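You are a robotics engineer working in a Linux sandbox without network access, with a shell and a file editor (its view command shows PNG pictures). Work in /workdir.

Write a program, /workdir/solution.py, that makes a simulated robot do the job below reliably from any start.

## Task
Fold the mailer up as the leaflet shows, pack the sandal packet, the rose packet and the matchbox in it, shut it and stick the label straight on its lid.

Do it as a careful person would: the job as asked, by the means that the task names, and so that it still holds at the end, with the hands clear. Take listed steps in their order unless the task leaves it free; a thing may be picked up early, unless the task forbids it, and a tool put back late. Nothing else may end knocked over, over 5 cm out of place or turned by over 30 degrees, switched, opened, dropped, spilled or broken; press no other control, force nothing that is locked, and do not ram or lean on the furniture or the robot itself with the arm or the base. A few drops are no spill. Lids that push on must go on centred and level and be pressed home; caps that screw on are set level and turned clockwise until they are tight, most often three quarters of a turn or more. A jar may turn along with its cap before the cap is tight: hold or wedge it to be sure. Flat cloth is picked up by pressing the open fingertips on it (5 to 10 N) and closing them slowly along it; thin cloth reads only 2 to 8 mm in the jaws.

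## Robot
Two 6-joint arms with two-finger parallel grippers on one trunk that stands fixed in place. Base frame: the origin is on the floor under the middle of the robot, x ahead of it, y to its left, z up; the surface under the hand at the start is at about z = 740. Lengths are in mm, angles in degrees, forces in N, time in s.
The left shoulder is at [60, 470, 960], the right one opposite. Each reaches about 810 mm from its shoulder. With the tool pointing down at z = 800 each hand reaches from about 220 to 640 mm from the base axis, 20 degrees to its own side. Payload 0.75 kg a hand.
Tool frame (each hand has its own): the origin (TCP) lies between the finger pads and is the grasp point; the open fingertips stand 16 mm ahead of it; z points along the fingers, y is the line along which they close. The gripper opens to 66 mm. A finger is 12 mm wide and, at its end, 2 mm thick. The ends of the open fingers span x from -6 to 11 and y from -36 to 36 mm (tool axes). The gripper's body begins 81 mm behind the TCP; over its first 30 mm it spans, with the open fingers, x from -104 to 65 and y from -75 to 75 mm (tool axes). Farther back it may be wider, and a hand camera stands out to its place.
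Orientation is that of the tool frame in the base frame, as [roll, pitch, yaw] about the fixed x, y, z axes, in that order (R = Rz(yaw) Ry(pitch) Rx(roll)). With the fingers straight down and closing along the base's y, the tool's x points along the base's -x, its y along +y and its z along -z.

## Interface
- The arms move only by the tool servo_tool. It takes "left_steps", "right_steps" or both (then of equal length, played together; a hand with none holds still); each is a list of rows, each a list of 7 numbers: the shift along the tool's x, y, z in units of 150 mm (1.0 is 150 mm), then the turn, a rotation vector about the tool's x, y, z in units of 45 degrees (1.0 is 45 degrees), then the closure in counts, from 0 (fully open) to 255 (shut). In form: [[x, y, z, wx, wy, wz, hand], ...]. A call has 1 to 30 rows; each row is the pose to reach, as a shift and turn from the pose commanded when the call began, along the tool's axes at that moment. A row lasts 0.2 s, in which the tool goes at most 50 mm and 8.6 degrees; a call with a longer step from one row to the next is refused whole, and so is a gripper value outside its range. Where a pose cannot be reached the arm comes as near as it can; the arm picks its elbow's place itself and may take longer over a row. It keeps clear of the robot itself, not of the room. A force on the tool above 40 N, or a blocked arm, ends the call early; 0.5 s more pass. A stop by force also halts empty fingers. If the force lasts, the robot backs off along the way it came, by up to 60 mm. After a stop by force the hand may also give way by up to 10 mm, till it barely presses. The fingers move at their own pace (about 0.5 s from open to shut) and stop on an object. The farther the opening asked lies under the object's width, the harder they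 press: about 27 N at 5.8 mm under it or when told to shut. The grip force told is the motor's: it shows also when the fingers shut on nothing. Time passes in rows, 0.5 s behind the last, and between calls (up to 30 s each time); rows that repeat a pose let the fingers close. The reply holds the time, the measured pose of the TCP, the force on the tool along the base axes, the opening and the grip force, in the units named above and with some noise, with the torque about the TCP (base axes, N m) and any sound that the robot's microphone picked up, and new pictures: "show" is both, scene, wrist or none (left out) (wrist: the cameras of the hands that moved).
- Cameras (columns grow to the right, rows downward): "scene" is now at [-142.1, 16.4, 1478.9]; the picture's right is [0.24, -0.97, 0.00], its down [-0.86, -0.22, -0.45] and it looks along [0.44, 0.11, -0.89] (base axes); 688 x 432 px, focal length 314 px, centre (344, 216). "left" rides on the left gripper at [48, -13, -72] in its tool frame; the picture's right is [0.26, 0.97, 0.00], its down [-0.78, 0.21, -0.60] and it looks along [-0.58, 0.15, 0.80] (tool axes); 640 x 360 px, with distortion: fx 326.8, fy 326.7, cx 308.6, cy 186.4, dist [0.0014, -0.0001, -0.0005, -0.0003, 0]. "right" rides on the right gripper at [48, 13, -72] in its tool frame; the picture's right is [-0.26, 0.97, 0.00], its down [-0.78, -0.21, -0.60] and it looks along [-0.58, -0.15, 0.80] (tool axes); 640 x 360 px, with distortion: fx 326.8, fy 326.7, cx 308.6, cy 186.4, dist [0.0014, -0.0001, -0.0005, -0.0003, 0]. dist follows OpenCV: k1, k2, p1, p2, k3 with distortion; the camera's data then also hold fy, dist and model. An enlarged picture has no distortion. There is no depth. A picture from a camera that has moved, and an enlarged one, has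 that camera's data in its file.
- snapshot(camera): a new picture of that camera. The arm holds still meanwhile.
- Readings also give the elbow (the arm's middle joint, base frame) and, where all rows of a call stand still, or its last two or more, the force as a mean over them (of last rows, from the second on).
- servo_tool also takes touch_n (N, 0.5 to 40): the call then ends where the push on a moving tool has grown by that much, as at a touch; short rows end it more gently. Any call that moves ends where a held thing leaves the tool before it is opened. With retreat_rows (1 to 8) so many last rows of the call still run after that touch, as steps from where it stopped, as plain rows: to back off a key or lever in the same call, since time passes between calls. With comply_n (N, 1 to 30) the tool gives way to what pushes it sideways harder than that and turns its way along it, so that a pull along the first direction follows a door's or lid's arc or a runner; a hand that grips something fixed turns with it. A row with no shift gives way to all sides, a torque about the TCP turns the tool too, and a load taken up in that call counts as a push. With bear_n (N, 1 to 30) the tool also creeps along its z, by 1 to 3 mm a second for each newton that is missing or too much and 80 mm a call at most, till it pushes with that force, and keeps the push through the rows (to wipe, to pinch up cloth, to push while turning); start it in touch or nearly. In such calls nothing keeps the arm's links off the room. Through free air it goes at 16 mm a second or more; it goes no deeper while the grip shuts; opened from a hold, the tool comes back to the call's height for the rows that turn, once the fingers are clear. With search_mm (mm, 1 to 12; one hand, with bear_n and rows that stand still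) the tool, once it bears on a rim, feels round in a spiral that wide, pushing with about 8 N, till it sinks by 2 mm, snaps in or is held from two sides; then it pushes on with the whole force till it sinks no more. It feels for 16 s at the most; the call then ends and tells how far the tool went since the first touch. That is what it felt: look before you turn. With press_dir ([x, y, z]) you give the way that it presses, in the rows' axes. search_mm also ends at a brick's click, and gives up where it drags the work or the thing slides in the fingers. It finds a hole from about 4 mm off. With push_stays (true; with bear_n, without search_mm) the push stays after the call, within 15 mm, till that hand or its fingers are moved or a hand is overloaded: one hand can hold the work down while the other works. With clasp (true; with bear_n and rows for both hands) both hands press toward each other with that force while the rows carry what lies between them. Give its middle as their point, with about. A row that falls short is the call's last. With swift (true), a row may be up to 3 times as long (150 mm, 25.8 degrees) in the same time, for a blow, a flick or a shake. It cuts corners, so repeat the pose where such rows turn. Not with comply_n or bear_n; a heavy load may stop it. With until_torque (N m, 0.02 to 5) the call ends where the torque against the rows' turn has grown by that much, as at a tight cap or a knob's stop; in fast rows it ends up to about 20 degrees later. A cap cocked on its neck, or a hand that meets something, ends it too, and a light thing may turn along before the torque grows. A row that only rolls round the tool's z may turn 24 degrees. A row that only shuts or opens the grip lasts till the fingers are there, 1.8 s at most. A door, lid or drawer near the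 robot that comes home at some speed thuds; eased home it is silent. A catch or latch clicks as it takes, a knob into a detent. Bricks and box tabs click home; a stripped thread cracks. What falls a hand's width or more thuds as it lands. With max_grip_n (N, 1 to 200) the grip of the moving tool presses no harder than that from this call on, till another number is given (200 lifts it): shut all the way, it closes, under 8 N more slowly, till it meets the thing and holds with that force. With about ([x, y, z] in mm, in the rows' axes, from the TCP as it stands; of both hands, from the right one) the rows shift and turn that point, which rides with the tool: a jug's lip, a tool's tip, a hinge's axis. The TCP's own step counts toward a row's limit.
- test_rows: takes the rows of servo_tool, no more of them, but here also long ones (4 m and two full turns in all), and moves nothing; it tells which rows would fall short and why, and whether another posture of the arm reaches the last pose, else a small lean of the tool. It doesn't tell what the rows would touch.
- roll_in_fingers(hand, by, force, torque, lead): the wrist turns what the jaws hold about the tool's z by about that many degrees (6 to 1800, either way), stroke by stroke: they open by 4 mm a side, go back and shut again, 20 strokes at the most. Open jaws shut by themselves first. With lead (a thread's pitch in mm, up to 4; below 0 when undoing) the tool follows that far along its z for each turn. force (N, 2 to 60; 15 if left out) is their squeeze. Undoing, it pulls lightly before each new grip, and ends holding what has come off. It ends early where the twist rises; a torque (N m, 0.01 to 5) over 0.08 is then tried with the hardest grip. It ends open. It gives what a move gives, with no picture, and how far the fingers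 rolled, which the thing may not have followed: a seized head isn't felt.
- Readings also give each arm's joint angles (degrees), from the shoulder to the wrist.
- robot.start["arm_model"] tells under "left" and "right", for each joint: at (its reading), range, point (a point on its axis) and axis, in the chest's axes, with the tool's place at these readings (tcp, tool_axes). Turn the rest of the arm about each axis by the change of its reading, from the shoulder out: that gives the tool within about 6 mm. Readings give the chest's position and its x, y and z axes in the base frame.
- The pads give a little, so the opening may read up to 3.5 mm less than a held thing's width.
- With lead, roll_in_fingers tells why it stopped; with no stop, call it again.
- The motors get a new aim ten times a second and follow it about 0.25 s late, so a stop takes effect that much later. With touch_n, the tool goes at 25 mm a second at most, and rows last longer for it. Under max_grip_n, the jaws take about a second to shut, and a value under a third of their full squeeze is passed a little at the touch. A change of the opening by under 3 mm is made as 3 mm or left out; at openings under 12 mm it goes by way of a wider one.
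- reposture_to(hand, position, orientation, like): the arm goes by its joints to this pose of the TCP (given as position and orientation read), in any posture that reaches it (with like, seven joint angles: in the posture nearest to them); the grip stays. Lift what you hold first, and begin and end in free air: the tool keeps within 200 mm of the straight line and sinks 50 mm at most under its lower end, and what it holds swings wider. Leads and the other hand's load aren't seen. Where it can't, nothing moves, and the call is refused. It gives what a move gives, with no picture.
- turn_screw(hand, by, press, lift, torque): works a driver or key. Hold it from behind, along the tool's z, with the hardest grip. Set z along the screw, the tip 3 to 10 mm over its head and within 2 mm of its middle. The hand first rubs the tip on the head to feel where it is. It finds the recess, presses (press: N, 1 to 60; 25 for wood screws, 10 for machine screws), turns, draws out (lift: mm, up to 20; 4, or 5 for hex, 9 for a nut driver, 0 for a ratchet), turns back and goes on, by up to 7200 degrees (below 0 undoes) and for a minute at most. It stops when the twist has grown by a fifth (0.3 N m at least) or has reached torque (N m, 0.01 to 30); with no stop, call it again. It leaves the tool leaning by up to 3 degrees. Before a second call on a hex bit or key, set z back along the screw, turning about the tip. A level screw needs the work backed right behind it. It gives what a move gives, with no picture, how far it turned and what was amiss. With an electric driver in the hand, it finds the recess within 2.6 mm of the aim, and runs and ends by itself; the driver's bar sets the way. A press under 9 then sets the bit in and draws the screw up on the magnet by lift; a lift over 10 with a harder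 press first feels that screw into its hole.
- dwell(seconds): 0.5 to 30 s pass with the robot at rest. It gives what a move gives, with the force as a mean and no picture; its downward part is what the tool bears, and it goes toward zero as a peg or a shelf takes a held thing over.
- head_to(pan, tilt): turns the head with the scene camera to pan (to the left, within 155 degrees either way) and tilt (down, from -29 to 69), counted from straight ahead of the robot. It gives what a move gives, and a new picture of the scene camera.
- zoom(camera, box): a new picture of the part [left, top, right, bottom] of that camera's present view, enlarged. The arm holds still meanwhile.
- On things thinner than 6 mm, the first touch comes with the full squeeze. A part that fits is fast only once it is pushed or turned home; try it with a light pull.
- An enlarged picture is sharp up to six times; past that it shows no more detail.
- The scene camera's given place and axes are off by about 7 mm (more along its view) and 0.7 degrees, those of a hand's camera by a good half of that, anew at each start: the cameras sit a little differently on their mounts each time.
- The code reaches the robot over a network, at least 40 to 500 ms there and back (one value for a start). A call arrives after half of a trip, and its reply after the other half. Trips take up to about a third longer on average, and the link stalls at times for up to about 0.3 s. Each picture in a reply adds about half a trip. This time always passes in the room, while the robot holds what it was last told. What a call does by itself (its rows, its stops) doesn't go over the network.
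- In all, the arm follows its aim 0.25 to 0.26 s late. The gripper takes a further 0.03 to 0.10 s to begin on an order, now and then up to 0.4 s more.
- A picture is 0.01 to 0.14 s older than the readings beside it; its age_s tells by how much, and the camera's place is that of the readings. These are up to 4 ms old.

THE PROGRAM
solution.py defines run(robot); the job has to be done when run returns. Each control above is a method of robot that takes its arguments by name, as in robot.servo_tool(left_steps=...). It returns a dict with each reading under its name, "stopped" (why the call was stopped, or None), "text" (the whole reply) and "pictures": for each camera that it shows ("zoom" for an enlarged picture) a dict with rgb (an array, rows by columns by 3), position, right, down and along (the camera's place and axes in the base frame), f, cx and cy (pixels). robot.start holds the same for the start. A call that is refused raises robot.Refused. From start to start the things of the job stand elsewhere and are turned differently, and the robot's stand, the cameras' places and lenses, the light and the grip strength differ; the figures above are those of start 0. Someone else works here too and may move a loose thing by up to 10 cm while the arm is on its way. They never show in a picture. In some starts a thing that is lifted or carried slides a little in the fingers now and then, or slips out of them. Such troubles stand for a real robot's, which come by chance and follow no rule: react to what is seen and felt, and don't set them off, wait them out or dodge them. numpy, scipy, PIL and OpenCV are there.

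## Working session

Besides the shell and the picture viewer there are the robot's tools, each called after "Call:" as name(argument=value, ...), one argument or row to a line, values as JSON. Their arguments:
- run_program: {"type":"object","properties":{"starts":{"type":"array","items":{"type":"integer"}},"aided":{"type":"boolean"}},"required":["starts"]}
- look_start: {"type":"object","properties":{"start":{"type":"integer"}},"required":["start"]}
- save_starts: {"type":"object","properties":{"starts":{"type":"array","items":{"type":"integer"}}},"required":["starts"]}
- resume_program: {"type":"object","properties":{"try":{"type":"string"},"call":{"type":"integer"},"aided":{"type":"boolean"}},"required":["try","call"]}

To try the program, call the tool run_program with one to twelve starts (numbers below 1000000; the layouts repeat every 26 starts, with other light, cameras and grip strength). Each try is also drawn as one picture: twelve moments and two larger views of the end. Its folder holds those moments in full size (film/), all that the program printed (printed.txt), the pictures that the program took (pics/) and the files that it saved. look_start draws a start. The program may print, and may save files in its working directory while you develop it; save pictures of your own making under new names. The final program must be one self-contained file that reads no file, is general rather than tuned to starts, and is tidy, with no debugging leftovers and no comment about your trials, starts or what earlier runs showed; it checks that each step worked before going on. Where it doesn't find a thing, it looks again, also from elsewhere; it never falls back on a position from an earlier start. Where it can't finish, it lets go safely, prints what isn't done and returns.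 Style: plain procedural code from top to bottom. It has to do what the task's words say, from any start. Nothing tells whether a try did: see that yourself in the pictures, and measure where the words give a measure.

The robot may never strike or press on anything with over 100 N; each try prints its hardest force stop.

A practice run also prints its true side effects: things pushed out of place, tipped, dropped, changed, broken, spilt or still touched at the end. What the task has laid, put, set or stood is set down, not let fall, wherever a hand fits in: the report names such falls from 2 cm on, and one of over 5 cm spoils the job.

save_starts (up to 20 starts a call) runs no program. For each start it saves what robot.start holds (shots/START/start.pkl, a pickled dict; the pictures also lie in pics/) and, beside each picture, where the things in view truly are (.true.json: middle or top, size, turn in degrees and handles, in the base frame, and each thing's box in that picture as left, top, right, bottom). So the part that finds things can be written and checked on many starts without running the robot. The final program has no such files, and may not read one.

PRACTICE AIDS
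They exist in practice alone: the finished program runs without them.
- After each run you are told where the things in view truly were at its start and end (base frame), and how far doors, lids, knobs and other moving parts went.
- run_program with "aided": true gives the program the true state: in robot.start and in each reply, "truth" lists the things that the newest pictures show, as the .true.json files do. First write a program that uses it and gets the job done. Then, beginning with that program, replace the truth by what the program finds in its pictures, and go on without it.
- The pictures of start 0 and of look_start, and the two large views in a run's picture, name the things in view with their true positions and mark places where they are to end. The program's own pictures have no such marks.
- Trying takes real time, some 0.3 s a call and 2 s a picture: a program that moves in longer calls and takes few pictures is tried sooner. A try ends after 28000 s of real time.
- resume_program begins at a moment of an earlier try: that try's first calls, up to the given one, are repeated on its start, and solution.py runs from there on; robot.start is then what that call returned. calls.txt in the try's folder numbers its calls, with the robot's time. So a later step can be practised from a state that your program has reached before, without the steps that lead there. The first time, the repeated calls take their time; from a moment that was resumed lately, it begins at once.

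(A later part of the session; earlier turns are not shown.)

```bash
cd /workdir && ls && wc -l src/*.py dev/*.py && cat src/10_base.py
```

```text
dev
pics
runs
shots
solution.py
src
start0
view
  248 src/10_base.py
  274 src/20_see.py
    8 dev/build.py
   69 dev/cal0.py
   49 dev/cal1.py
   18 dev/e1.py
   41 dev/e2.py
   46 dev/fingfit.py
   20 dev/geom.py
   58 dev/harness.py
   14 dev/load.py
   15 dev/mont.py
   10 dev/rect.py
   11 dev/tile.py
  881 total
import cv2
import numpy as np
from scipy.ndimage import map_coordinates
from scipy.optimize import least_squares
from scipy.spatial.transform import Rotation

HANDS = ("left", "right")
SIDE = {"left": 1, "right": -1}
TABLE = 740.0
CARD = 1.5
UP = np.array([0.0, 0.0, 1.0])
OPEN, SHUT = 0, 255
TIP = np.array([2.5, 0.0, 16.0])
UPPER_ARM, UPPER_ARM_LEAN, FOREARM, HAND = 305.9, 11.31, 300.0, 199.7
JOINT_LOW = np.array([-172, -100, 6, -170, -100, -171])
JOINT_HIGH = np.array([172, 68, 174, 170, 122, 171])
TOOL_IN_ARM = np.array([[0.0, 0, 1], [0, 1, 0], [-1, 0, 0]])

STIFFNESS = np.array([1.0, 4.6, 4.0, 0.17, 0.65, 0.18])
LAG_MIDDLE = np.array([0.0, -0.45, 0.25, 0.0, -0.3, 0.0])
LAG_SWING = np.array([0.17, 0.68, 0.45, 0.25, 0.25, 0.3])

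S = {}


class Failed(Exception):
    """A step of the job could not be done."""


# ---------------------------------------------------------------- geometry

def vec(*a):
    return np.array(a, float)


def unit(v):
    return np.asarray(v, float) / np.linalg.norm(v)


def sin(a):
    return np.sin(np.radians(a))


def cos(a):
    return np.cos(np.radians(a))


def atan2(y, x):
    return np.degrees(np.arctan2(y, x))


def wrap(a, period=360):
    return (a + period / 2) % period - period / 2


def rx(a):
    return np.array([[1, 0, 0], [0, cos(a), -sin(a)], [0, sin(a), cos(a)]])


def ry(a):
    return np.array([[cos(a), 0, sin(a)], [0, 1, 0], [-sin(a), 0, cos(a)]])


def rz(a):
    return np.array([[cos(a), -sin(a), 0], [sin(a), cos(a), 0], [0, 0, 1]])


def turn(w):
    return cv2.Rodrigues(np.radians(np.asarray(w, float)))[0]


def turn_of(R):
    return Rotation.from_matrix(R).as_rotvec(degrees=True)


def tool_axes(along, closing):
    """Tool orientation with the fingers along one direction, closing as near as can be along another."""
    z = unit(along)
    y = unit(closing - z * np.dot(closing, z))
    return np.column_stack([np.cross(y, z), y, z])


# ---------------------------------------------------------------- arm kinematics

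def shoulder(hand):
    return vec(60, 470 * SIDE[hand], 960)


def forward(hand, q):
    """TCP pose for the joints: waist, shoulder, elbow, forearm roll, wrist pitch, wrist roll."""
    waist = rz(q[0])
    fore = waist @ ry(q[1] + q[2] - 90)
    R = fore @ rx(q[3]) @ ry(q[4]) @ rx(q[5]) @ TOOL_IN_ARM
    elbow = shoulder(hand) + waist @ ry(q[1] + UPPER_ARM_LEAN) @ UP * UPPER_ARM
    return elbow + fore[:, 0] * FOREARM + R[:, 2] * HAND, R


def inverse(hand, p, R):
    """Joints for a TCP pose, with the elbow up and the wrist bent down."""
    w = p - R[:, 2] * HAND - shoulder(hand)
    d = np.linalg.norm(w)
    at_shoulder = np.degrees(np.arccos(np.clip((UPPER_ARM**2 + d * d - FOREARM**2) / (2 * UPPER_ARM * d), -1, 1)))
    at_elbow = np.degrees(np.arccos(np.clip((UPPER_ARM**2 + FOREARM**2 - d * d) / (2 * UPPER_ARM * FOREARM), -1, 1)))
    q0 = atan2(w[1], w[0])
    q1 = atan2(np.hypot(w[0], w[1]), w[2]) - at_shoulder - UPPER_ARM_LEAN
    q2 = 180 - at_elbow + UPPER_ARM_LEAN
    M = (rz(q0) @ ry(q1 + q2 - 90)).T @ R @ TOOL_IN_ARM.T
    return vec(q0, q1, q2, atan2(M[1, 0], -M[2, 0]), atan2(np.hypot(M[1, 0], M[2, 0]), M[0, 0]), atan2(M[0, 1], M[0, 2]))


def read_pose(reply, hand):
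    angles = reply[hand + "_orientation"]
    return vec(*reply[hand + "_position"]), Rotation.from_euler("xyz", angles, degrees=True).as_matrix()


def read_joints(reply, hand):
    return inverse(hand, *read_pose(reply, hand))


def pose_of(hand):
    """Where the TCP truly is."""
    return forward(hand, read_joints(S["reply"], hand) + S["offset"][hand])


def aim_of(hand):
    """Where the TCP is truly told to be."""
    return forward(hand, S["aim"][hand] + S["offset"][hand])


def joints_for(hand, p, R):
    return inverse(hand, p, R) - S["offset"][hand]


def reachable(hand, p, R):
    q = joints_for(hand, p, R)
    return bool(np.all(q > JOINT_LOW) and np.all(q < JOINT_HIGH) and q[2] > 22 and q[4] > 8)


# ---------------------------------------------------------------- moving

def begin(robot):
    S.update(robot=robot, reply=robot.start, offset={h: np.zeros(6) for h in HANDS}, grip={h: OPEN for h in HANDS},
             command={}, aim={}, push={}, heading={})
    for hand in HANDS:
        take_reading_as_aim(hand)


def take_reading_as_aim(hand):
    S["command"][hand] = S["aim"][hand] = read_joints(S["reply"], hand)
    S["push"][hand], S["heading"][hand] = np.zeros(3), np.zeros(6)


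def wind_up(hand, q, push):
    """How far the soft joints must be told past their place for the fingertips to push with that force."""
    if not push.any():
        return np.zeros(6)
    tips = [p + R @ TIP for p, R in (forward(hand, q + d) for d in np.vstack([np.zeros(6), np.eye(6) * 0.01]))]
    return (np.array(tips[1:]) - tips[0]) @ push / (1000 * np.radians(0.01)) / STIFFNESS


def led(hand, path):
    """Commands for rows: each joint is told ahead of its aim by what load, friction and weight hold it back."""
    before, heading, out = S["aim"][hand] + wind_up(hand, S["aim"][hand], S["push"][hand]), S["heading"][hand], []
    for q, grip, push in path:
        loaded = q + wind_up(hand, q, push)
        heading = np.clip(heading + (loaded - before) / 0.12, -1, 1)
        out.append(dict(command=loaded + LAG_MIDDLE + LAG_SWING * heading, grip=grip, aim=q, push=push, heading=heading))
        before = loaded
    return out


def play(rows, show="none", **options):
    """Run rows of (joint aims, closure, push) for one hand or both. Returns why the robot stopped, or None."""
    rows = {hand: led(hand, path) for hand, path in rows.items()}
    count = max(len(r) for r in rows.values())
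    for first in range(0, count, 30):
        steps, last = {}, {}
        for hand, path in rows.items():
            p0, R0 = forward(hand, S["command"][hand])
            steps[hand + "_steps"] = []
            for k in range(first, min(count, first + 30)):
                last[hand] = path[min(k, len(path) - 1)]
                p, R = forward(hand, last[hand]["command"])
                row = [*(R0.T @ (p - p0) / 150), *(turn_of(R0.T @ R) / 45), last[hand]["grip"]]
                steps[hand + "_steps"].append([float(x) for x in row])
        reply = S["robot"].servo_tool(show=show if first + 30 >= count else "none", **steps, **options)
        S["reply"] = reply
        why = reply["stopped"] or next((v for k, v in reply.items() if "out of reach" in k), None)
        for hand in rows:
            for name, value in last[hand].items():
                S[name][hand] = value
            if why:
                take_reading_as_aim(hand)
        if why:
            return why
    return None


def rows_through(hand, poses, step=20.0, grip=None, rest=0):
    """Rows that take the TCP along straight lines through true poses: (position, axes) or (position, axes, push)."""
    grip = S["grip"][hand] if grip is None else grip
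    (p0, R0), f0 = aim_of(hand), S["push"][hand]
    rows = []
    for p, R, *push in poses:
        w, f = turn_of(R0.T @ R), push[0] if push else np.zeros(3)
        n = int(max(np.linalg.norm(p - p0) / step, np.linalg.norm(w) / min(5.5, step * 0.7),
                    np.linalg.norm(f - f0) / 4, 0.5) + 0.999)
        for t in np.arange(1, n + 1) / n:
            rows.append((joints_for(hand, p0 + (p - p0) * t, R0 @ turn(w * t)), grip, f0 + (f - f0) * t))
        p0, R0, f0 = p, R, f
    return rows + rows[-1:] * rest


def rows_swing(hand, p, R, grip=None, rest=0):
    """Rows that take the arm to a true pose by its joints, easing in and out."""
    grip = S["grip"][hand] if grip is None else grip
    q0, q1 = S["aim"][hand], joints_for(hand, p, R)
    poses = [forward(hand, q0 + (q1 - q0) * t) for t in np.linspace(0, 1, 11)]
    rate = max(max(np.linalg.norm(b[0] - a[0]) / 42, np.linalg.norm(turn_of(a[1].T @ b[1])) / 7.2)
               for a, b in zip(poses, poses[1:]))
    speeds = np.r_[0.5, np.ones(int(rate * 10)), 0.5, 0.2]
    rows = [(q0 + (q1 - q0) * t, grip, np.zeros(3)) for t in np.cumsum(speeds) / speeds.sum()]
    return rows + rows[-1:] * rest


def parked(hand):
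    return vec(290, 410 * SIDE[hand], 1040), tool_axes(-UP, vec(0, 1, 0))


# ---------------------------------------------------------------- cameras

def camera_of(picture):
    axes = np.column_stack([picture["right"], picture["down"], picture["along"]])
    return dict(picture, p=vec(*picture["position"]), R=Rotation.from_matrix(axes).as_matrix())


def project(cam, points):
    d = (points - cam["p"]) @ cam["R"]
    x, y = d[..., 0] / d[..., 2], d[..., 1] / d[..., 2]
    if cam.get("dist") is not None:
        k, r = cam["dist"], x * x + y * y
        s = 1 + k[0] * r + k[1] * r * r
        x, y = (x * s + 2 * k[2] * x * y + k[3] * (r + 2 * x * x), y * s + k[2] * (r + 2 * y * y) + 2 * k[3] * x * y)
    return np.stack([cam["cx"] - 0.5 + cam["f"] * x, cam["cy"] - 0.5 + cam.get("fy", cam["f"]) * y], -1)


def nudged(cam, x):
    return dict(cam, p=cam["p"] + x[:3], R=turn(x[3:]) @ cam["R"])
```

```bash
cd /workdir && cat src/20_see.py && cat dev/harness.py dev/build.py dev/e2.py
```

```text
# ---------------------------------------------------------------- the flat blank
# The mailer's own axes: x to its right, y from the front wall towards the lid, z up; the origin is its floor's middle.

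HALF_OUTLINE = [(11.2, -99), (83.3, -99), (83.3, -97.5), (105.5, -96), (130.3, -82), (130.3, -57), (127, -53.3),
                (133.8, -52), (133.8, -49.4), (184.9, -46.3), (184.9, -9.5), (187.8, -9), (187.8, 9), (184.9, 9.5),
                (184.9, 46.3), (133.8, 49.4), (133.8, 52), (127, 53.3), (130.3, 57), (130.3, 82), (105.5, 96),
                (83.3, 97.5), (80.3, 98.9), (90.7, 102.9), (100.8, 112.3), (109.5, 125.6), (117.5, 143), (117.5, 180.5),
                (78, 194), (78, 198), (73, 198), (73, 223), (71.6, 232.4), (65.3, 239.3), (55, 241.3)]
OUTLINE = np.array(HALF_OUTLINE + [(-x, y) for x, y in HALF_OUTLINE[::-1]] + [(-9, -92), (-4, -88.5), (4, -88.5), (9, -92)])


def edge_samples(polygon, step=4.0, shortest=9.0):
    """Points along an anticlockwise polygon, and the outward normals there."""
    points, normals = [], []
    for a, b in zip(polygon, np.roll(polygon, -1, 0)):
        length = np.linalg.norm(b - a)
        if length >= shortest:
            d = (b - a) / length
            for t in np.linspace(3, length - 3, max(2, int(length / step))):
                points.append([*(a + d * t), 0])
                normals.append([d[1], -d[0], 0])
    return np.array(points), np.array(normals)


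def place(pose, points):
    """Points in the axes of a thing at pose (x, y, yaw), in the base frame; z counts from the table."""
    return np.asarray(points, float) @ rz(pose[2]).T + vec(pose[0], pose[1], TABLE)


def warmth(rgb):
    """Red less blue, and that as a share of the brightness: high on card, below zero on the table."""
    im = cv2.GaussianBlur(rgb.astype(np.float32), (0, 0), 0.7)
    red = im[..., 0] - im[..., 2]
    return red, red / (im.sum(2) + 20)


def sample(image, uv):
    return map_coordinates(image, [uv[..., 1], uv[..., 0]], order=1, cval=np.nan)


def from_above(cam, x_range, y_range, pitch, height):
    """The picture laid on a level plane: rows run along the base's y, columns along its x."""
    x, y = np.meshgrid(np.arange(*x_range, pitch), np.arange(*y_range, pitch))
    uv = project(cam, np.stack([x, y, x * 0 + height], -1)).astype(np.float32)
    return cv2.remap(cam["rgb"], uv[..., 0], uv[..., 1], cv2.INTER_LINEAR)


def search_blank(cam):
    """Rough pose of the flat blank, and how well the picture bears it out (0 to 1)."""
    pitch, x0, y0, size = 4.0, 60, -460, 66
    share = warmth(from_above(cam, (x0, 800), (y0, 560), pitch, TABLE + CARD))[1]
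    votes = ((share > 0.09) & (share < 0.36)).astype(np.float32) - (share < -0.02)
    best = (-1, None)
    for yaw in range(-180, 180, 3):
        shape = np.zeros((2 * size + 1, 2 * size + 1), np.uint8)
        corners = OUTLINE @ rz(yaw)[:2, :2].T / pitch + size
        cv2.fillPoly(shape, [np.round(corners * 16).astype(np.int32)], 1, shift=4)
        band = cv2.dilate(shape, np.ones((9, 9), np.uint8)) - shape
        kernel = (shape / shape.sum() - band / band.sum()).astype(np.float32) / 2
        _, score, _, (u, v) = cv2.minMaxLoc(cv2.filter2D(votes, -1, kernel, borderType=cv2.BORDER_CONSTANT))
        if score > best[0]:
            best = (score, vec(x0 + u * pitch, y0 + v * pitch, yaw))
    return best[1], best[0]


def picture_normals(cam, points, along, outward):
    """Pixels of points on edges, and the edges' outward normals in the picture."""
    uv = project(cam, points)
    t = project(cam, points + along * 0.1) - uv
    n = np.column_stack([t[:, 1], -t[:, 0]]) / np.linalg.norm(t, axis=1)[:, None]
    return uv, n * np.sign(((project(cam, points + outward * 0.1) - uv) * n).sum(1))[:, None]


def strongest(steps, offsets):
    """For each row of edge strengths, the offset of its peak and the peak's height."""
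    top = steps.max(1, keepdims=True)
    near = abs(np.arange(steps.shape[1])[None] - steps.argmax(1)[:, None]) < 5
    weight = np.clip(steps - 0.6 * top, 0, None) * near
    return (weight * offsets).sum(1) / (weight.sum(1) + 1e-9), top[:, 0]


def card_edges(images, uv, normals, reach):
    """Where card gives way to table along each normal, within reach pixels."""
    offsets = np.arange(-reach - 3, reach + 3.01, 0.5)
    line = uv[:, None] + offsets[None, :, None] * normals[:, None]
    red, share = sample(images[0], line), sample(images[1], line)
    crossing = (share[:, :-12] > 0.06) & (share[:, 12:] < -0.02)
    shift, strength = strongest(np.nan_to_num(np.where(crossing, red[:, 4:-8] - red[:, 8:-4], 0)), offsets[6:-6])
    return uv + shift[:, None] * normals, strength > 5


def fit_to_blank(cam, pose, reaches=(30, 16, 8, 4, 3)):
    """The camera, moved till the flat blank at pose fits its picture; None if it does not fit."""
    images = warmth(cam["rgb"])
    local, outward = edge_samples(OUTLINE)
    outward = outward @ rz(pose[2]).T
    for reach in reaches:
        points = place(pose, local)
        points[:, 2] += np.where(((cam["p"] - points) * outward).sum(1) > 0, 0.4, CARD)
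        uv, normals = picture_normals(cam, points, np.cross(outward, UP), outward)
        found, ok = card_edges(images, uv, normals, reach)
        if ok.sum() < 60:
            return None

        def misfit(x):
            return np.r_[((project(nudged(cam, x), points[ok]) - found[ok]) * normals[ok]).sum(1), x * 0.02]

        fit = least_squares(misfit, np.zeros(6), loss="cauchy", f_scale=max(0.5, reach / 6))
        cam = nudged(cam, fit.x)
    return dict(cam, support=int(ok.sum())) if np.median(abs(fit.fun)) < 0.45 and ok.sum() > 80 else None


def zoom_on(points, margin=12):
    """An enlarged scene picture that holds all the points, with the scene camera's corrected pose."""
    wide = S["scene"]
    height, width = wide["rgb"].shape[:2]
    uv = project(wide, np.asarray(points))
    low, high = uv.min(0) - margin, uv.max(0) + margin
    half = np.minimum(max((high[0] - low[0]) / width, (high[1] - low[1]) / height, 1 / 6), 1) * vec(width, height) / 2
    middle = np.clip((low + high) / 2, half, vec(width, height) - half)
    box = [int(round(x)) for x in (*(middle - half), *(middle + half))]
    return dict(camera_of(S["robot"].zoom(camera="scene", box=box)["pictures"]["zoom"]), p=wide["p"], R=wide["R"])


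def blank_pose_seen(cam, pose):
    """The flat blank's pose near a rough one, with the camera's pose taken as right; None if it does not fit."""
    fitted = fit_to_blank(cam, pose)
    if fitted is None:
        return None
    corners = place(pose, np.c_[OUTLINE, np.full(len(OUTLINE), CARD)])
    uv = project(fitted, corners)
    fit = least_squares(lambda x: (project(cam, place(x, np.c_[OUTLINE, np.full(len(OUTLINE), CARD)])) - uv).ravel(), pose)
    return fit.x


# ---------------------------------------------------------------- calibration

def finger_edges(opening):
    """Points on the fingers' outlines as a hand camera sees them (tool axes), with directions along and outward."""
    near, far = vec(7.6, opening / 2, 16), vec(-2.3, opening / 2, 16)
    back = near + vec(0, 2.3, 0)
    lines = [(near, far, vec(0, -0.5, 1), np.linspace(0.2, 0.8, 6)),
             (far, far + vec(-0.353, 0.096, -1) * 35, vec(-1, -1, 0), np.linspace(0.1, 1, 10)),
             (back, back + vec(0.198, 0.443, -1) * 35, vec(1, 1, 0), np.linspace(0.1, 1, 10))]
    rows = [np.array([a + (b - a) * t, unit(b - a), out]) * vec(1, side, 1)
            for side in (1, -1) for a, b, out, ts in lines for t in ts]
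    return np.array(rows).transpose(1, 0, 2)


def find_fingers(mounted, pictures, opening):
    """The fingers' outline in the pictures of a hand camera whose pose is given in the tool's axes."""
    points, along, outward = finger_edges(opening)
    bright = cv2.GaussianBlur(np.mean([rgb.max(2) for rgb in pictures], 0).astype(np.float32), (0, 0), 0.7)
    level = np.log(bright + 25)

    def contrast(shift):
        uv, n = picture_normals(nudged(mounted, np.r_[shift, 0, 0, 0]), points, along, outward)
        return np.nanmean(np.clip(sample(level, uv + 4 * n) - sample(level, uv - 4 * n), -0.4, 0.4))

    grid = np.arange(-12, 12.1, 2)
    shift = max((vec(x, y, z) for x in grid for y in grid for z in (-9, -6, -3, 0, 3, 6, 9)), key=contrast)
    for reach in (10, 6, 3):
        uv, n = picture_normals(nudged(mounted, np.r_[shift, 0, 0, 0]), points, along, outward)
        offsets = np.arange(-reach - 1, reach + 1.01, 0.5)
        line = np.nan_to_num(sample(bright, uv[:, None] + offsets[None, :, None] * n[:, None]))
        found = uv + strongest(line[:, 2:] - line[:, :-2], offsets[1:-1])[0][:, None] * n
        shift = least_squares(lambda x: ((project(nudged(mounted, np.r_[x, 0, 0, 0]), points) - found) * n).sum(1),
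                              shift, loss="cauchy", f_scale=reach / 6).x
    return points, found, n


def viewing_poses(hand, target):
    """Poses from which a hand's camera sees the target, with the wrist bent and rolled in many ways."""
    side = SIDE[hand]
    out = unit((target - shoulder(hand)) * vec(1, 1, 0))
    across = np.cross(UP, out) * side
    poses = []
    for lean, sideways, roll in ((5, 0, -40), (25, 20, -110), (15, -28, 30), (35, -10, 100), (45, 10, 150), (0, 15, 60)):
        along = unit(-UP + out * np.tan(np.radians(lean)) + across * np.tan(np.radians(sideways)))
        R = tool_axes(along, across * side) @ rz(-roll * side)
        look = R @ vec(-0.58, 0.15 * side, 0.80)
        p = target - unit(look - UP * 0.35) * 290 - R @ vec(48, -13 * side, -72)
        p = np.clip(p, vec(270, -200, 890), vec(500, 250, 1000))
        for _ in range(30):
            if reachable(hand, p, R) and joints_for(hand, p, R)[2] > 40:
                poses.append((p, R))
                break
            p = p - out * 10
    return poses


def survey(hand, blank):
    """Look at the flat blank from several poses; each view tells where the hand's camera truly was."""
    views, pictures = [], []
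    for p, R in viewing_poses(hand, place(blank, (0, 50, 0))):
        if play({hand: rows_swing(hand, p, R, OPEN, rest=3)}, show="wrist"):
            continue
        reply = S["reply"]
        told = camera_of(reply["pictures"][hand])
        tcp, axes = read_pose(reply, hand)
        mounted = dict(told, p=axes.T @ (told["p"] - tcp), R=axes.T @ told["R"])
        pictures.append(told["rgb"])
        for twist in (0, -4, 4):
            fitted = fit_to_blank(nudged(told, np.r_[0, 0, 0, axes[:, 2] * twist]), blank)
            if fitted is not None:
                views.append((read_joints(reply, hand), fitted))
                break
    play({hand: rows_swing(hand, *parked(hand))})
    if len(views) < 4:
        return None
    return dict(views=views, mounted=mounted, fingers=find_fingers(mounted, pictures, reply[hand + "_opening"]))


def solve_calibration(surveys, blank):
    """Joint offsets and camera mounts of both arms, and the blank's true pose, that explain all the views."""
    spread = np.r_[np.tile([1.5, 0.4, 0.4, 3, 2, 5, 4, 4, 4, 0.4, 0.4, 0.4], 2), 15, 15, 2]

    def misfit(x):
        errors = [x / spread * 0.6]
        shift = rz(x[26])
        for k, hand in enumerate(HANDS):
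            own = x[12 * k:12 * k + 12]
            mounted = nudged(surveys[hand]["mounted"], own[6:])
            for q, seen in surveys[hand]["views"]:
                p, R = forward(hand, q + own[:6])
                axes = shift @ seen["R"] @ mounted["R"].T
                centre = shift @ (seen["p"] - place(blank, (0, 0, 0))) + place(blank, (0, 0, 0)) + vec(x[24], x[25], 0)
                errors.append(np.r_[centre - axes @ mounted["p"] - p, turn_of(axes @ R.T) * 4])
            points, found, normals = surveys[hand]["fingers"]
            errors.append(((project(mounted, points) - found) * normals).sum(1))
        return np.concatenate(errors)

    fit = least_squares(misfit, np.zeros(27))
    fit = least_squares(misfit, fit.x, loss="soft_l1", f_scale=0.7)
    for k, hand in enumerate(HANDS):
        S["offset"][hand] = fit.x[12 * k:12 * k + 6]
        S["mount"][hand] = nudged(surveys[hand]["mounted"], fit.x[12 * k + 6:12 * k + 12])
    return blank + fit.x[24:], float(np.sqrt(np.mean(fit.fun**2)))


def find_blank():
    """Find the flat blank in the scene picture."""
    for _ in range(3):
        cam = zoom_on([(x, y, TABLE) for x in (200, 680) for y in (-300, 400)], margin=0)
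        rough, score = search_blank(cam)
        if score > 0.45:
            cam = zoom_on(place(rough, np.c_[OUTLINE, OUTLINE[:, 0] * 0]))
            pose = blank_pose_seen(cam, rough)
            if pose is not None:
                return pose, cam
    raise Failed("the flat mailer was not found")


def calibrate():
    """Use the flat blank as a target to learn where the fingers and the cameras truly are."""
    play({hand: rows_swing(hand, *parked(hand), OPEN) for hand in HANDS})
    S["scene"] = camera_of(S["robot"].head_to(pan=2, tilt=50)["pictures"]["scene"])
    S["mount"] = {}
    blank, cam = find_blank()
    for _ in range(4):
        surveys = {hand: survey(hand, blank) for hand in HANDS}
        before, (blank, cam) = blank, find_blank()
        if None in surveys.values() or np.abs(wrap(blank - before)).max() > 1.0:
            continue
        true_blank, error = solve_calibration(surveys, blank)
        fitted = fit_to_blank(cam, true_blank, (60, 30, 16, 8, 4, 3))
        note("calibrated", [len(s["views"]) for s in surveys.values()], error, true_blank, S["offset"])
        if error < 1.2 and fitted is not None:
            S["scene"].update(p=fitted["p"], R=fitted["R"])
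            S["box"] = true_blank
            return
    raise Failed("the arms could not be calibrated on the blank")


# ================= dev harness
import pickle, os, copy, time, traceback
np.set_printoptions(precision=1, suppress=True, linewidth=200)
LOG = []
def note(*a):
    with open('notes.txt', 'a') as f:
        print('[%d]' % S.get('calls', 0), *[round(float(x), 2) if isinstance(x, (float, np.floating)) else x for x in a], file=f)
SHORT = {'front wall':'F','back wall':'B','left front ear':'eLF','right front ear':'eRF','left back ear':'eLB','right back ear':'eRB','left outer wall':'oL','right outer wall':'oR','left wall top':'tL','right wall top':'tR','left inner wall':'iL','right inner wall':'iR','lid':'lid','tuck flap':'tuck','left lid wing':'wL','right lid wing':'wR'}
def truth(r=None):
    r = r or S.get('last') or S['reply']
    return {t['name']: t for t in r.get('truth', [])}
def angles(r=None):
    T = truth(r); m = T.get('mailer')
    return (('%s y%d t%d ' % ([int(x) for x in m['centre']], m['yaw'], m['tilt'])) if m else '') + ' '.join('%s=%d' % (v, round(T['mailer ' + k]['now'])) for k, v in SHORT.items() if 'mailer ' + k in T)
class Spy:
    def __init__(s, robot): s.r = robot; s.start = robot.start; s.Refused = robot.Refused
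    def __getattr__(s, name):
        f = getattr(s.r, name)
        def g(**k):
            try: r = f(**k)
            finally: S['calls'] = S.get('calls', 0) + 1
            S['last'] = r
            LOG.append(dict(n=S['calls'], name=name, args=k, stage=S.get('stage'), reply={a: b for a, b in r.items() if a != 'pictures'}, command=copy.deepcopy(S.get('command')), aim=copy.deepcopy(S.get('aim'))))
            if name == 'servo_tool':
                why = r['stopped'] or next((v for a, v in r.items() if 'out of reach' in a), None)
                if why and 'touch' not in why[:90]: note('  !!', why[:200])
                for a in r:
                    if 'sound' in a or 'heard' in a: note('  sound', a, r[a])
            return r
        return g
def checkpoint(name):
    S['stage'] = name
    note('== checkpoint', name, angles())
    pickle.dump({k: v for k, v in S.items() if k not in ('robot', 'last')}, open('ck_%d.pkl' % S['calls'], 'wb'))
def state(hand, pt=None):
    p, R = pose_of(hand); a, _ = aim_of(hand)
    tip = p + R @ (TIP if pt is None else pt); b = S['box']
    return '%s tip %s lag %s F %s o%.1f' % (hand[0], rz(b[2]).T @ (tip - place(b, (0, 0, 0))), rz(b[2]).T @ (a - p), rz(b[2]).T @ vec(*S['reply'][hand + '_wrist_force']), S['reply'][hand + '_opening'])
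def shot(tag='', wide=1.0):
    c = zoom_on(place(S['box'], [(x * wide, y * wide, z) for x in (-150, 150) for y in (-100, 130) for z in (0, 110)]))
    note('shot', tag, angles())
    return c
def run(robot):
    spy = Spy(robot)
    try:
        if RESUME:
            S.update(pickle.load(open(RESUME, 'rb'))); S['robot'] = spy; S['reply'] = robot.start if 'left_position' in robot.start else S['reply']
        else:
            begin(spy); S['calls'] = 0
        experiment()
    except Failed as e:
        note('FAILED', e); print('FAILED', e)
    except Exception:
        note(traceback.format_exc()); print(traceback.format_exc()[-600:])
    finally:
        pickle.dump(dict(log=LOG, S={k: v for k, v in S.items() if k not in ('robot', 'last')}), open('log.pkl', 'wb'))
import sys,glob,os
# build.py exp.py [run call]
src=''.join(open(f).read() for f in sorted(glob.glob('/workdir/src/*.py')))
res=None
if len(sys.argv)>2:
    res=f'/workdir/runs/{sys.argv[2]}/ck_{sys.argv[3]}.pkl'; assert os.path.exists(res),res
open('/workdir/solution.py','w').write(src+open('/workdir/dev/harness.py').read()+f'\nRESUME={res!r}\n'+open(sys.argv[1]).read())
compile(open('/workdir/solution.py').read(),'s','exec')
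def B(*p): return place(S['box'],p)
def Bd(*d): return rz(S['box'][2])@vec(*d)
def lowest(R,opening,sides=(1,-1)):
    pts=[vec(x,s*(opening/2+t),16) for x in (-2.3,7.6) for t in (0,2.0) for s in sides]
    return min(pts,key=lambda p:(R@p)[2])
def experiment():
    if not RESUME:
        calibrate()
        checkpoint('cal')
    S.setdefault('push',{h:np.zeros(3) for h in HANDS})
    h='left'
    R=tool_axes(Bd(.7,-.1,-1),Bd(0,1,0)); 
    R=min((R,R@rz(180)),key=lambda R:abs(joints_for(h,B(-50,20,20),R)[5]))
    pt=lowest(R,0); P=lambda x,y,z:(B(x,y,z)-R@pt,R)
    play({h:rows_swing(h,*P(18,35,100),SHUT)})
    play({h:rows_through(h,[P(18,35,15)],rest=2)}); note(state(h,pt))
    play({h:rows_through(h,[P(18,35,1.5),(*P(18,35,1.5),-UP*14)],step=4,rest=2)}); note(state(h,pt),angles())
    h='right'
    R=tool_axes(Bd(-.45,.2,-1),Bd(0,1,.2)); 
    R=min((R,R@rz(180)),key=lambda R:abs(joints_for(h,B(50,-100,20),R)[5]))
    s=-np.sign(R[:,1]@Bd(0,1,0)); pt=lowest(R,66,(s,))*vec(1,0,1)+vec(0,s*33,0); P=lambda x,y,z:(B(x,y,z)-R@pt,R)
    play({h:rows_swing(h,*P(25,-108,100),OPEN)})
    play({h:rows_through(h,[P(25,-108,15)],rest=2)}); note(state(h,pt))
    play({h:rows_through(h,[P(25,-108,-2)],step=4,rest=2)}); note(state(h,pt))
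    def close(tag):
        zoom_on([B(x,y,z) for x in (0,90) for y in (-110,-30) for z in (0,50)]); note(tag,angles())
    close('down')
    checkpoint('down')
    for y,f in ((-103,2),(-100,2),(-99,4),(-99,5)):
        play({h:rows_through(h,[(*P(25,y,0),Bd(0,f,-1.5))],step=2,rest=2)}); note(y,state(h,pt),angles())
    close('edge')
    for a in (5,10,20,30,45,60,75,90):
        play({h:rows_through(h,[(*P(25,-51-(48*cos(a)-a/20),48*sin(a)-1-a/7),Bd(0,max(0,4-a/15),0))],step=3,rest=1)}); note(a,state(h,pt),angles())
        if a in (10,30,60): close(a)
    close('up')
    checkpoint('up')
    for y in (-48,-38,-28,-18,-8):
        z=30 if y<-30 else 22 if y<-20 else 14
        play({h:rows_through(h,[P(25,y,z)],step=4,rest=2)}); close('pushed'); note(state(h,pt))
        play({h:rows_through(h,[P(25,-70,30),P(25,-100,40)],step=6,rest=2)}); close('released')
    S['robot'].dwell(seconds=20); close('later')
```

View /workdir/start0/pics/000_scene.png

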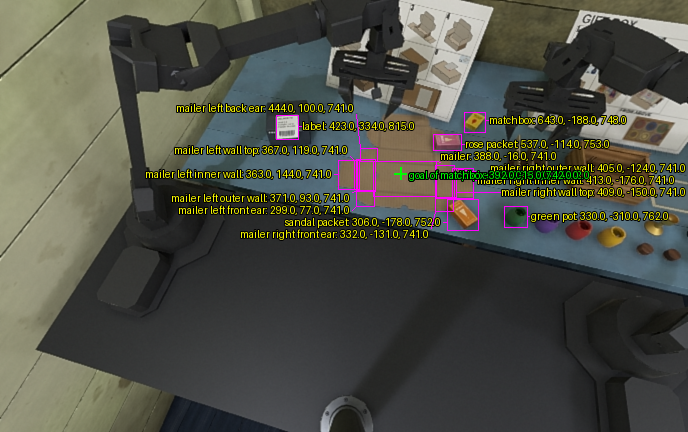

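```bash
cd /workdir && ls runs view && cat runs/009_start7/notes.txt | cut -c1-260 | tail -50; ls runs/009_start7/pics | head -40; cat dev/load.py dev/tile.py
```

```text
runs:
003_start9
004_start9
005_start1
005_start7
006_start7
007_start7
008_start7
009_start7

view:
a.png
b.png
m0.png
m1.png
m2.png
[26] l tip [20.1 35.3 15.1] lag [-2.1 -0.2 -0. ] F [-6.1 -9.6  4. ] o0.0
[27] l tip [17.7 33.4  1.7] lag [-0.4  2.  -0.5] F [ 8.1  5.2 22.4] o0.0 [372, 42, 741] y-100 t0 F=0 B=0 eRF=0 eLB=0 eRB=0 oL=0 oR=0 tR=0 lid=0 wR=0
[29] r tip [  26.4 -108.2   14.5] lag [-1.2  0.3  0.3] F [ 0.5 -0.5  3.6] o66.1
[30] r tip [  26.6 -108.2    0.6] lag [-1.3  0.4 -2.8] F [10.2 -2.4 10.3] o66.1
[31] down [372, 43, 741] y-100 t0 F=0 B=0 eLF=0 eRF=0 eLB=0 eRB=0 oL=0 oR=0 tR=0 lid=0
[31] == checkpoint down [372, 43, 741] y-100 t0 F=0 B=0 eLF=0 eRF=0 eLB=0 eRB=0 oL=0 oR=0 tR=0 lid=0
[32] -103 r tip [  25.6 -105.6    0.5] lag [-0.   3.  -0.9] F [ 8.4 -4.7  6.7] o66.1 [372, 43, 741] y-100 t0 F=0 B=0 eLF=0 eRF=0 eLB=0 eRB=0 oL=0 oR=0 tR=0 lid=0
[33] -100 r tip [  26.1 -100.1    0.5] lag [-0.5  0.2 -0.7] F [10.4 -5.2  4.1] o66.1 [372, 43, 741] y-100 t0 F=0 B=0 eLF=0 eRF=0 eLB=0 eRB=0 oL=0 oR=0 tR=0 lid=0
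[34] -99 r tip [ 25.6 -99.9   0.4] lag [ 0.3  1.3 -0.9] F [ 4.9 -7.6  6.8] o66.1 [372, 43, 741] y-100 t0 F=0 B=0 eLF=0 eRF=0 eLB=0 eRB=0 oL=0 oR=0 tR=0 lid=0
[35] -99 r tip [ 25.5 -99.8   0.4] lag [ 0.6  1.4 -0.9] F [ 3.9 -8.9  6. ] o66.1 [372, 43, 741] y-100 t0 F=0 B=0 eLF=0 eRF=0 eLB=0 eRB=0 oL=0 oR=0 tR=0 lid=0
[36] edge [372, 43, 741] y-100 t0 F=0 B=0 eLF=0 eRF=0 eLB=0 eRB=0 oL=0 oR=0 tR=0 lid=0
[37] 5 r tip [ 25.4 -99.8   0.5] lag [0.7 1.8 1.3] F [-9.9 -2.8 -6.6] o66.1 [372, 43, 741] y-100 t0 F=0 B=0 eLF=0 eRF=0 eLB=0 eRB=0 oL=0 oR=0 tR=0 lid=0
[38] 10 r tip [ 25.4 -99.7   2.5] lag [0.6 2.5 2.8] F [-4.7 -3.7 -7.7] o66.1 [372, 43, 741] y-100 t0 F=2 B=0 eLF=0 eRF=0 eLB=0 eRB=0 oL=0 oR=0 tR=0 lid=0
[39] 10 [372, 43, 741] y-100 t0 F=2 B=0 eLF=0 eRF=0 eLB=0 eRB=0 oL=0 oR=0 tR=0 lid=0
[40] 20 r tip [ 29.3 -78.9  11.2] lag [ -4.1 -15.7   0.8] F [-1.   0.6 -7. ] o66.1 [372, 43, 741] y-100 t0 F=0 B=0 eLF=0 eRF=0 eLB=0 eRB=0 oL=0 oR=0 tR=0 lid=0
[41] 30 r tip [ 28.4 -79.   17. ] lag [ -3.1 -11.6   1.2] F [-1.3  0.1 -5.7] o66.1 [372, 43, 741] y-100 t0 F=0 B=0 eLF=0 eRF=0 eLB=0 eRB=0 oL=0 oR=0 tR=0 lid=0
[42] 30 [372, 43, 741] y-100 t0 F=0 B=0 eLF=0 eRF=0 eLB=0 eRB=0 oL=0 oR=0 tR=0 lid=0
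[43] 45 r tip [ 27.7 -76.8  24.2] lag [-2.5 -5.6  2.1] F [-0.5 -0.4 -6.6] o66.1 [372, 43, 741] y-100 t0 F=0 B=0 eRF=0 eLB=0 eRB=0 oL=0 oR=0 tR=0 lid=0 wR=0
[44] 60 r tip [ 26.1 -71.7  30.1] lag [-0.9 -0.2  1.8] F [-2.   0.1 -6.2] o66.1 [372, 43, 741] y-100 t0 F=0 B=0 eRF=0 eLB=0 eRB=0 oL=0 oR=0 tR=0 lid=0 wR=0
[45] 60 [372, 43, 741] y-100 t0 F=0 B=0 eRF=0 eLB=0 eRB=0 oL=0 oR=0 tR=0 lid=0 wR=0
[46] 75 r tip [ 25.  -59.4  35.2] lag [ 0.1 -0.2 -0.7] F [ 9.  -3.4  2.2] o66.1 [372, 43, 741] y-100 t0 F=0 B=0 eRF=0 eLB=0 eRB=0 oL=0 oR=0 tR=0 lid=0 wR=0
[47] 90 r tip [ 24.9 -46.3  35.1] lag [ 0.1 -0.1 -1.1] F [ 9.7 -3.5  2. ] o66.1 [372, 43, 741] y-100 t0 F=0 B=0 eRF=0 eLB=0 eRB=0 oL=0 oR=0 tR=0 lid=0 wR=0
[48] up [372, 43, 741] y-100 t0 F=0 B=0 eRF=0 eLB=0 eRB=0 oL=0 oR=0 tR=0 lid=0 wR=0
[48] == checkpoint up [372, 43, 741] y-100 t0 F=0 B=0 eRF=0 eLB=0 eRB=0 oL=0 oR=0 tR=0 lid=0 wR=0
[50] pushed [372, 43, 741] y-100 t0 F=0 B=0 eRF=0 eLB=0 eRB=0 oL=0 oR=0 tR=0 lid=0 wR=0
[50] r tip [ 24.9 -46.1  31. ] lag [ 0.1 -1.8 -1.2] F [ 2.9 -0.   3.1] o66.1
[52] released [372, 43, 741] y-100 t0 F=0 B=0 eRF=0 eLB=0 eRB=0 oL=0 oR=0 tR=0 lid=0 wR=0
[54] pushed [372, 43, 741] y-100 t0 F=0 B=0 eRF=0 eLB=0 eRB=0 oL=0 oR=0 tR=0 lid=0 wR=0
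[54] r tip [ 25.  -37.5  30.7] lag [-0.2 -0.4 -0.8] F [ 9.9 -4.4  2.4] o66.1
[56] released [372, 43, 741] y-100 t0 F=0 B=0 eRF=0 eLB=0 eRB=0 oL=0 oR=0 tR=0 lid=0 wR=0
[58] pushed [372, 43, 741] y-100 t0 F=0 B=0 eRF=0 eLB=0 eRB=0 oL=0 oR=0 tR=0 iR=0 lid=0
[58] r tip [ 22.8 -37.2  22.3] lag [ 2.6  9.1 -0.2] F [13.4 -7.   4.5] o65.5
[60] released [372, 43, 741] y-100 t0 F=0 B=0 eRF=0 eLB=0 eRB=0 oL=0 oR=0 tR=0 lid=0 wR=0
[62] pushed [374, 47, 741] y-100 t0 F=0 B=0 eRF=0 eLB=0 eRB=0 oL=0 oR=0 tR=0 iR=0 lid=0
[62] r tip [ 20.5 -33.5  18.1] lag [ 4.8 15.4 -3.9] F [ 21.3 -12.6  12.4] o65.0
[64] released [374, 47, 741] y-100 t0 F=0 B=0 eRF=0 eLB=0 eRB=0 oL=0 oR=0 tR=0 lid=0 wR=0
[66] pushed [374, 47, 741] y-100 t0 F=0 B=0 eRF=0 eLB=0 eRB=0 oL=0 oR=0 tR=0 iR=0 lid=0
[66] r tip [24.2 -7.6 14.6] lag [ 0.6 -0.4 -0.7] F [ 8.7 -4.1  2.5] o66.1
[68] released [374, 47, 741] y-100 t0 F=0 B=0 eRF=0 eLB=0 eRB=0 oL=0 oR=0 tR=0 lid=0 wR=0
[70] later [374, 47, 741] y-100 t0 F=0 B=0 eRF=0 eLB=0 eRB=0 oL=0 oR=0 tR=0 lid=0 wR=0
036_zoom.json
036_zoom.png
045_zoom.json
045_zoom.png
051_zoom.json
051_zoom.png
055_zoom.json
055_zoom.png
058_zoom.json
058_zoom.png
062_zoom.json
062_zoom.png
065_zoom.json
065_zoom.png
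067_zoom.json
067_zoom.png
070_zoom.json
070_zoom.png
072_zoom.json
072_zoom.png
075_zoom.json
075_zoom.png
077_zoom.json
077_zoom.png
080_zoom.json
080_zoom.png
082_zoom.json
082_zoom.png
085_zoom.json
085_zoom.png
087_zoom.json
087_zoom.png
090_zoom.json
090_zoom.png
093_zoom.json
093_zoom.png
import glob,pickle,sys
for f in sorted(glob.glob('/workdir/src/*.py')): exec(open(f).read())
np.set_printoptions(precision=2,suppress=True,linewidth=200)
def note(*a): print(*a)
def loadlog(run):
    d=pickle.load(open(f'/workdir/runs/{run}/log.pkl','rb')); S.update(d['S']); return d['log']
def loadpic(run,name):
    import json
    f=f'/workdir/runs/{run}/pics/{name}'; c=json.load(open(f+'.json')); c['rgb']=cv2.imread(f+'.png')[:,:,::-1].copy(); return camera_of(c)
def jac(h,q):
    p,R=forward(h,q); J=np.zeros((6,6))
    for j in range(6):
        d=np.zeros(6); d[j]=.01; p2,R2=forward(h,q+d); J[:3,j]=(p2-p)/1000/np.radians(.01); J[3:,j]=turn_of(R2@R.T)/.01
    return J
import sys, cv2, numpy as np
# tile.py out cols scale files...
out,cols,sc=sys.argv[1],int(sys.argv[2]),float(sys.argv[3])
ims=[]
for f in sys.argv[4:]:
    im=cv2.imread(f); im=cv2.resize(im,None,fx=sc,fy=sc,interpolation=cv2.INTER_AREA if sc<1 else cv2.INTER_CUBIC)
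    cv2.putText(im,f.split('/')[-1][:-4],(4,14),0,.5,(0,255,255),1); ims.append(im)
H=max(i.shape[0] for i in ims);W=max(i.shape[1] for i in ims)
ims=[cv2.copyMakeBorder(i,0,H-i.shape[0],0,W-i.shape[1],0) for i in ims]
while len(ims)%cols: ims.append(ims[0]*0)
cv2.imwrite(out,np.vstack([np.hstack(ims[i:i+cols]) for i in range(0,len(ims),cols)]))
```

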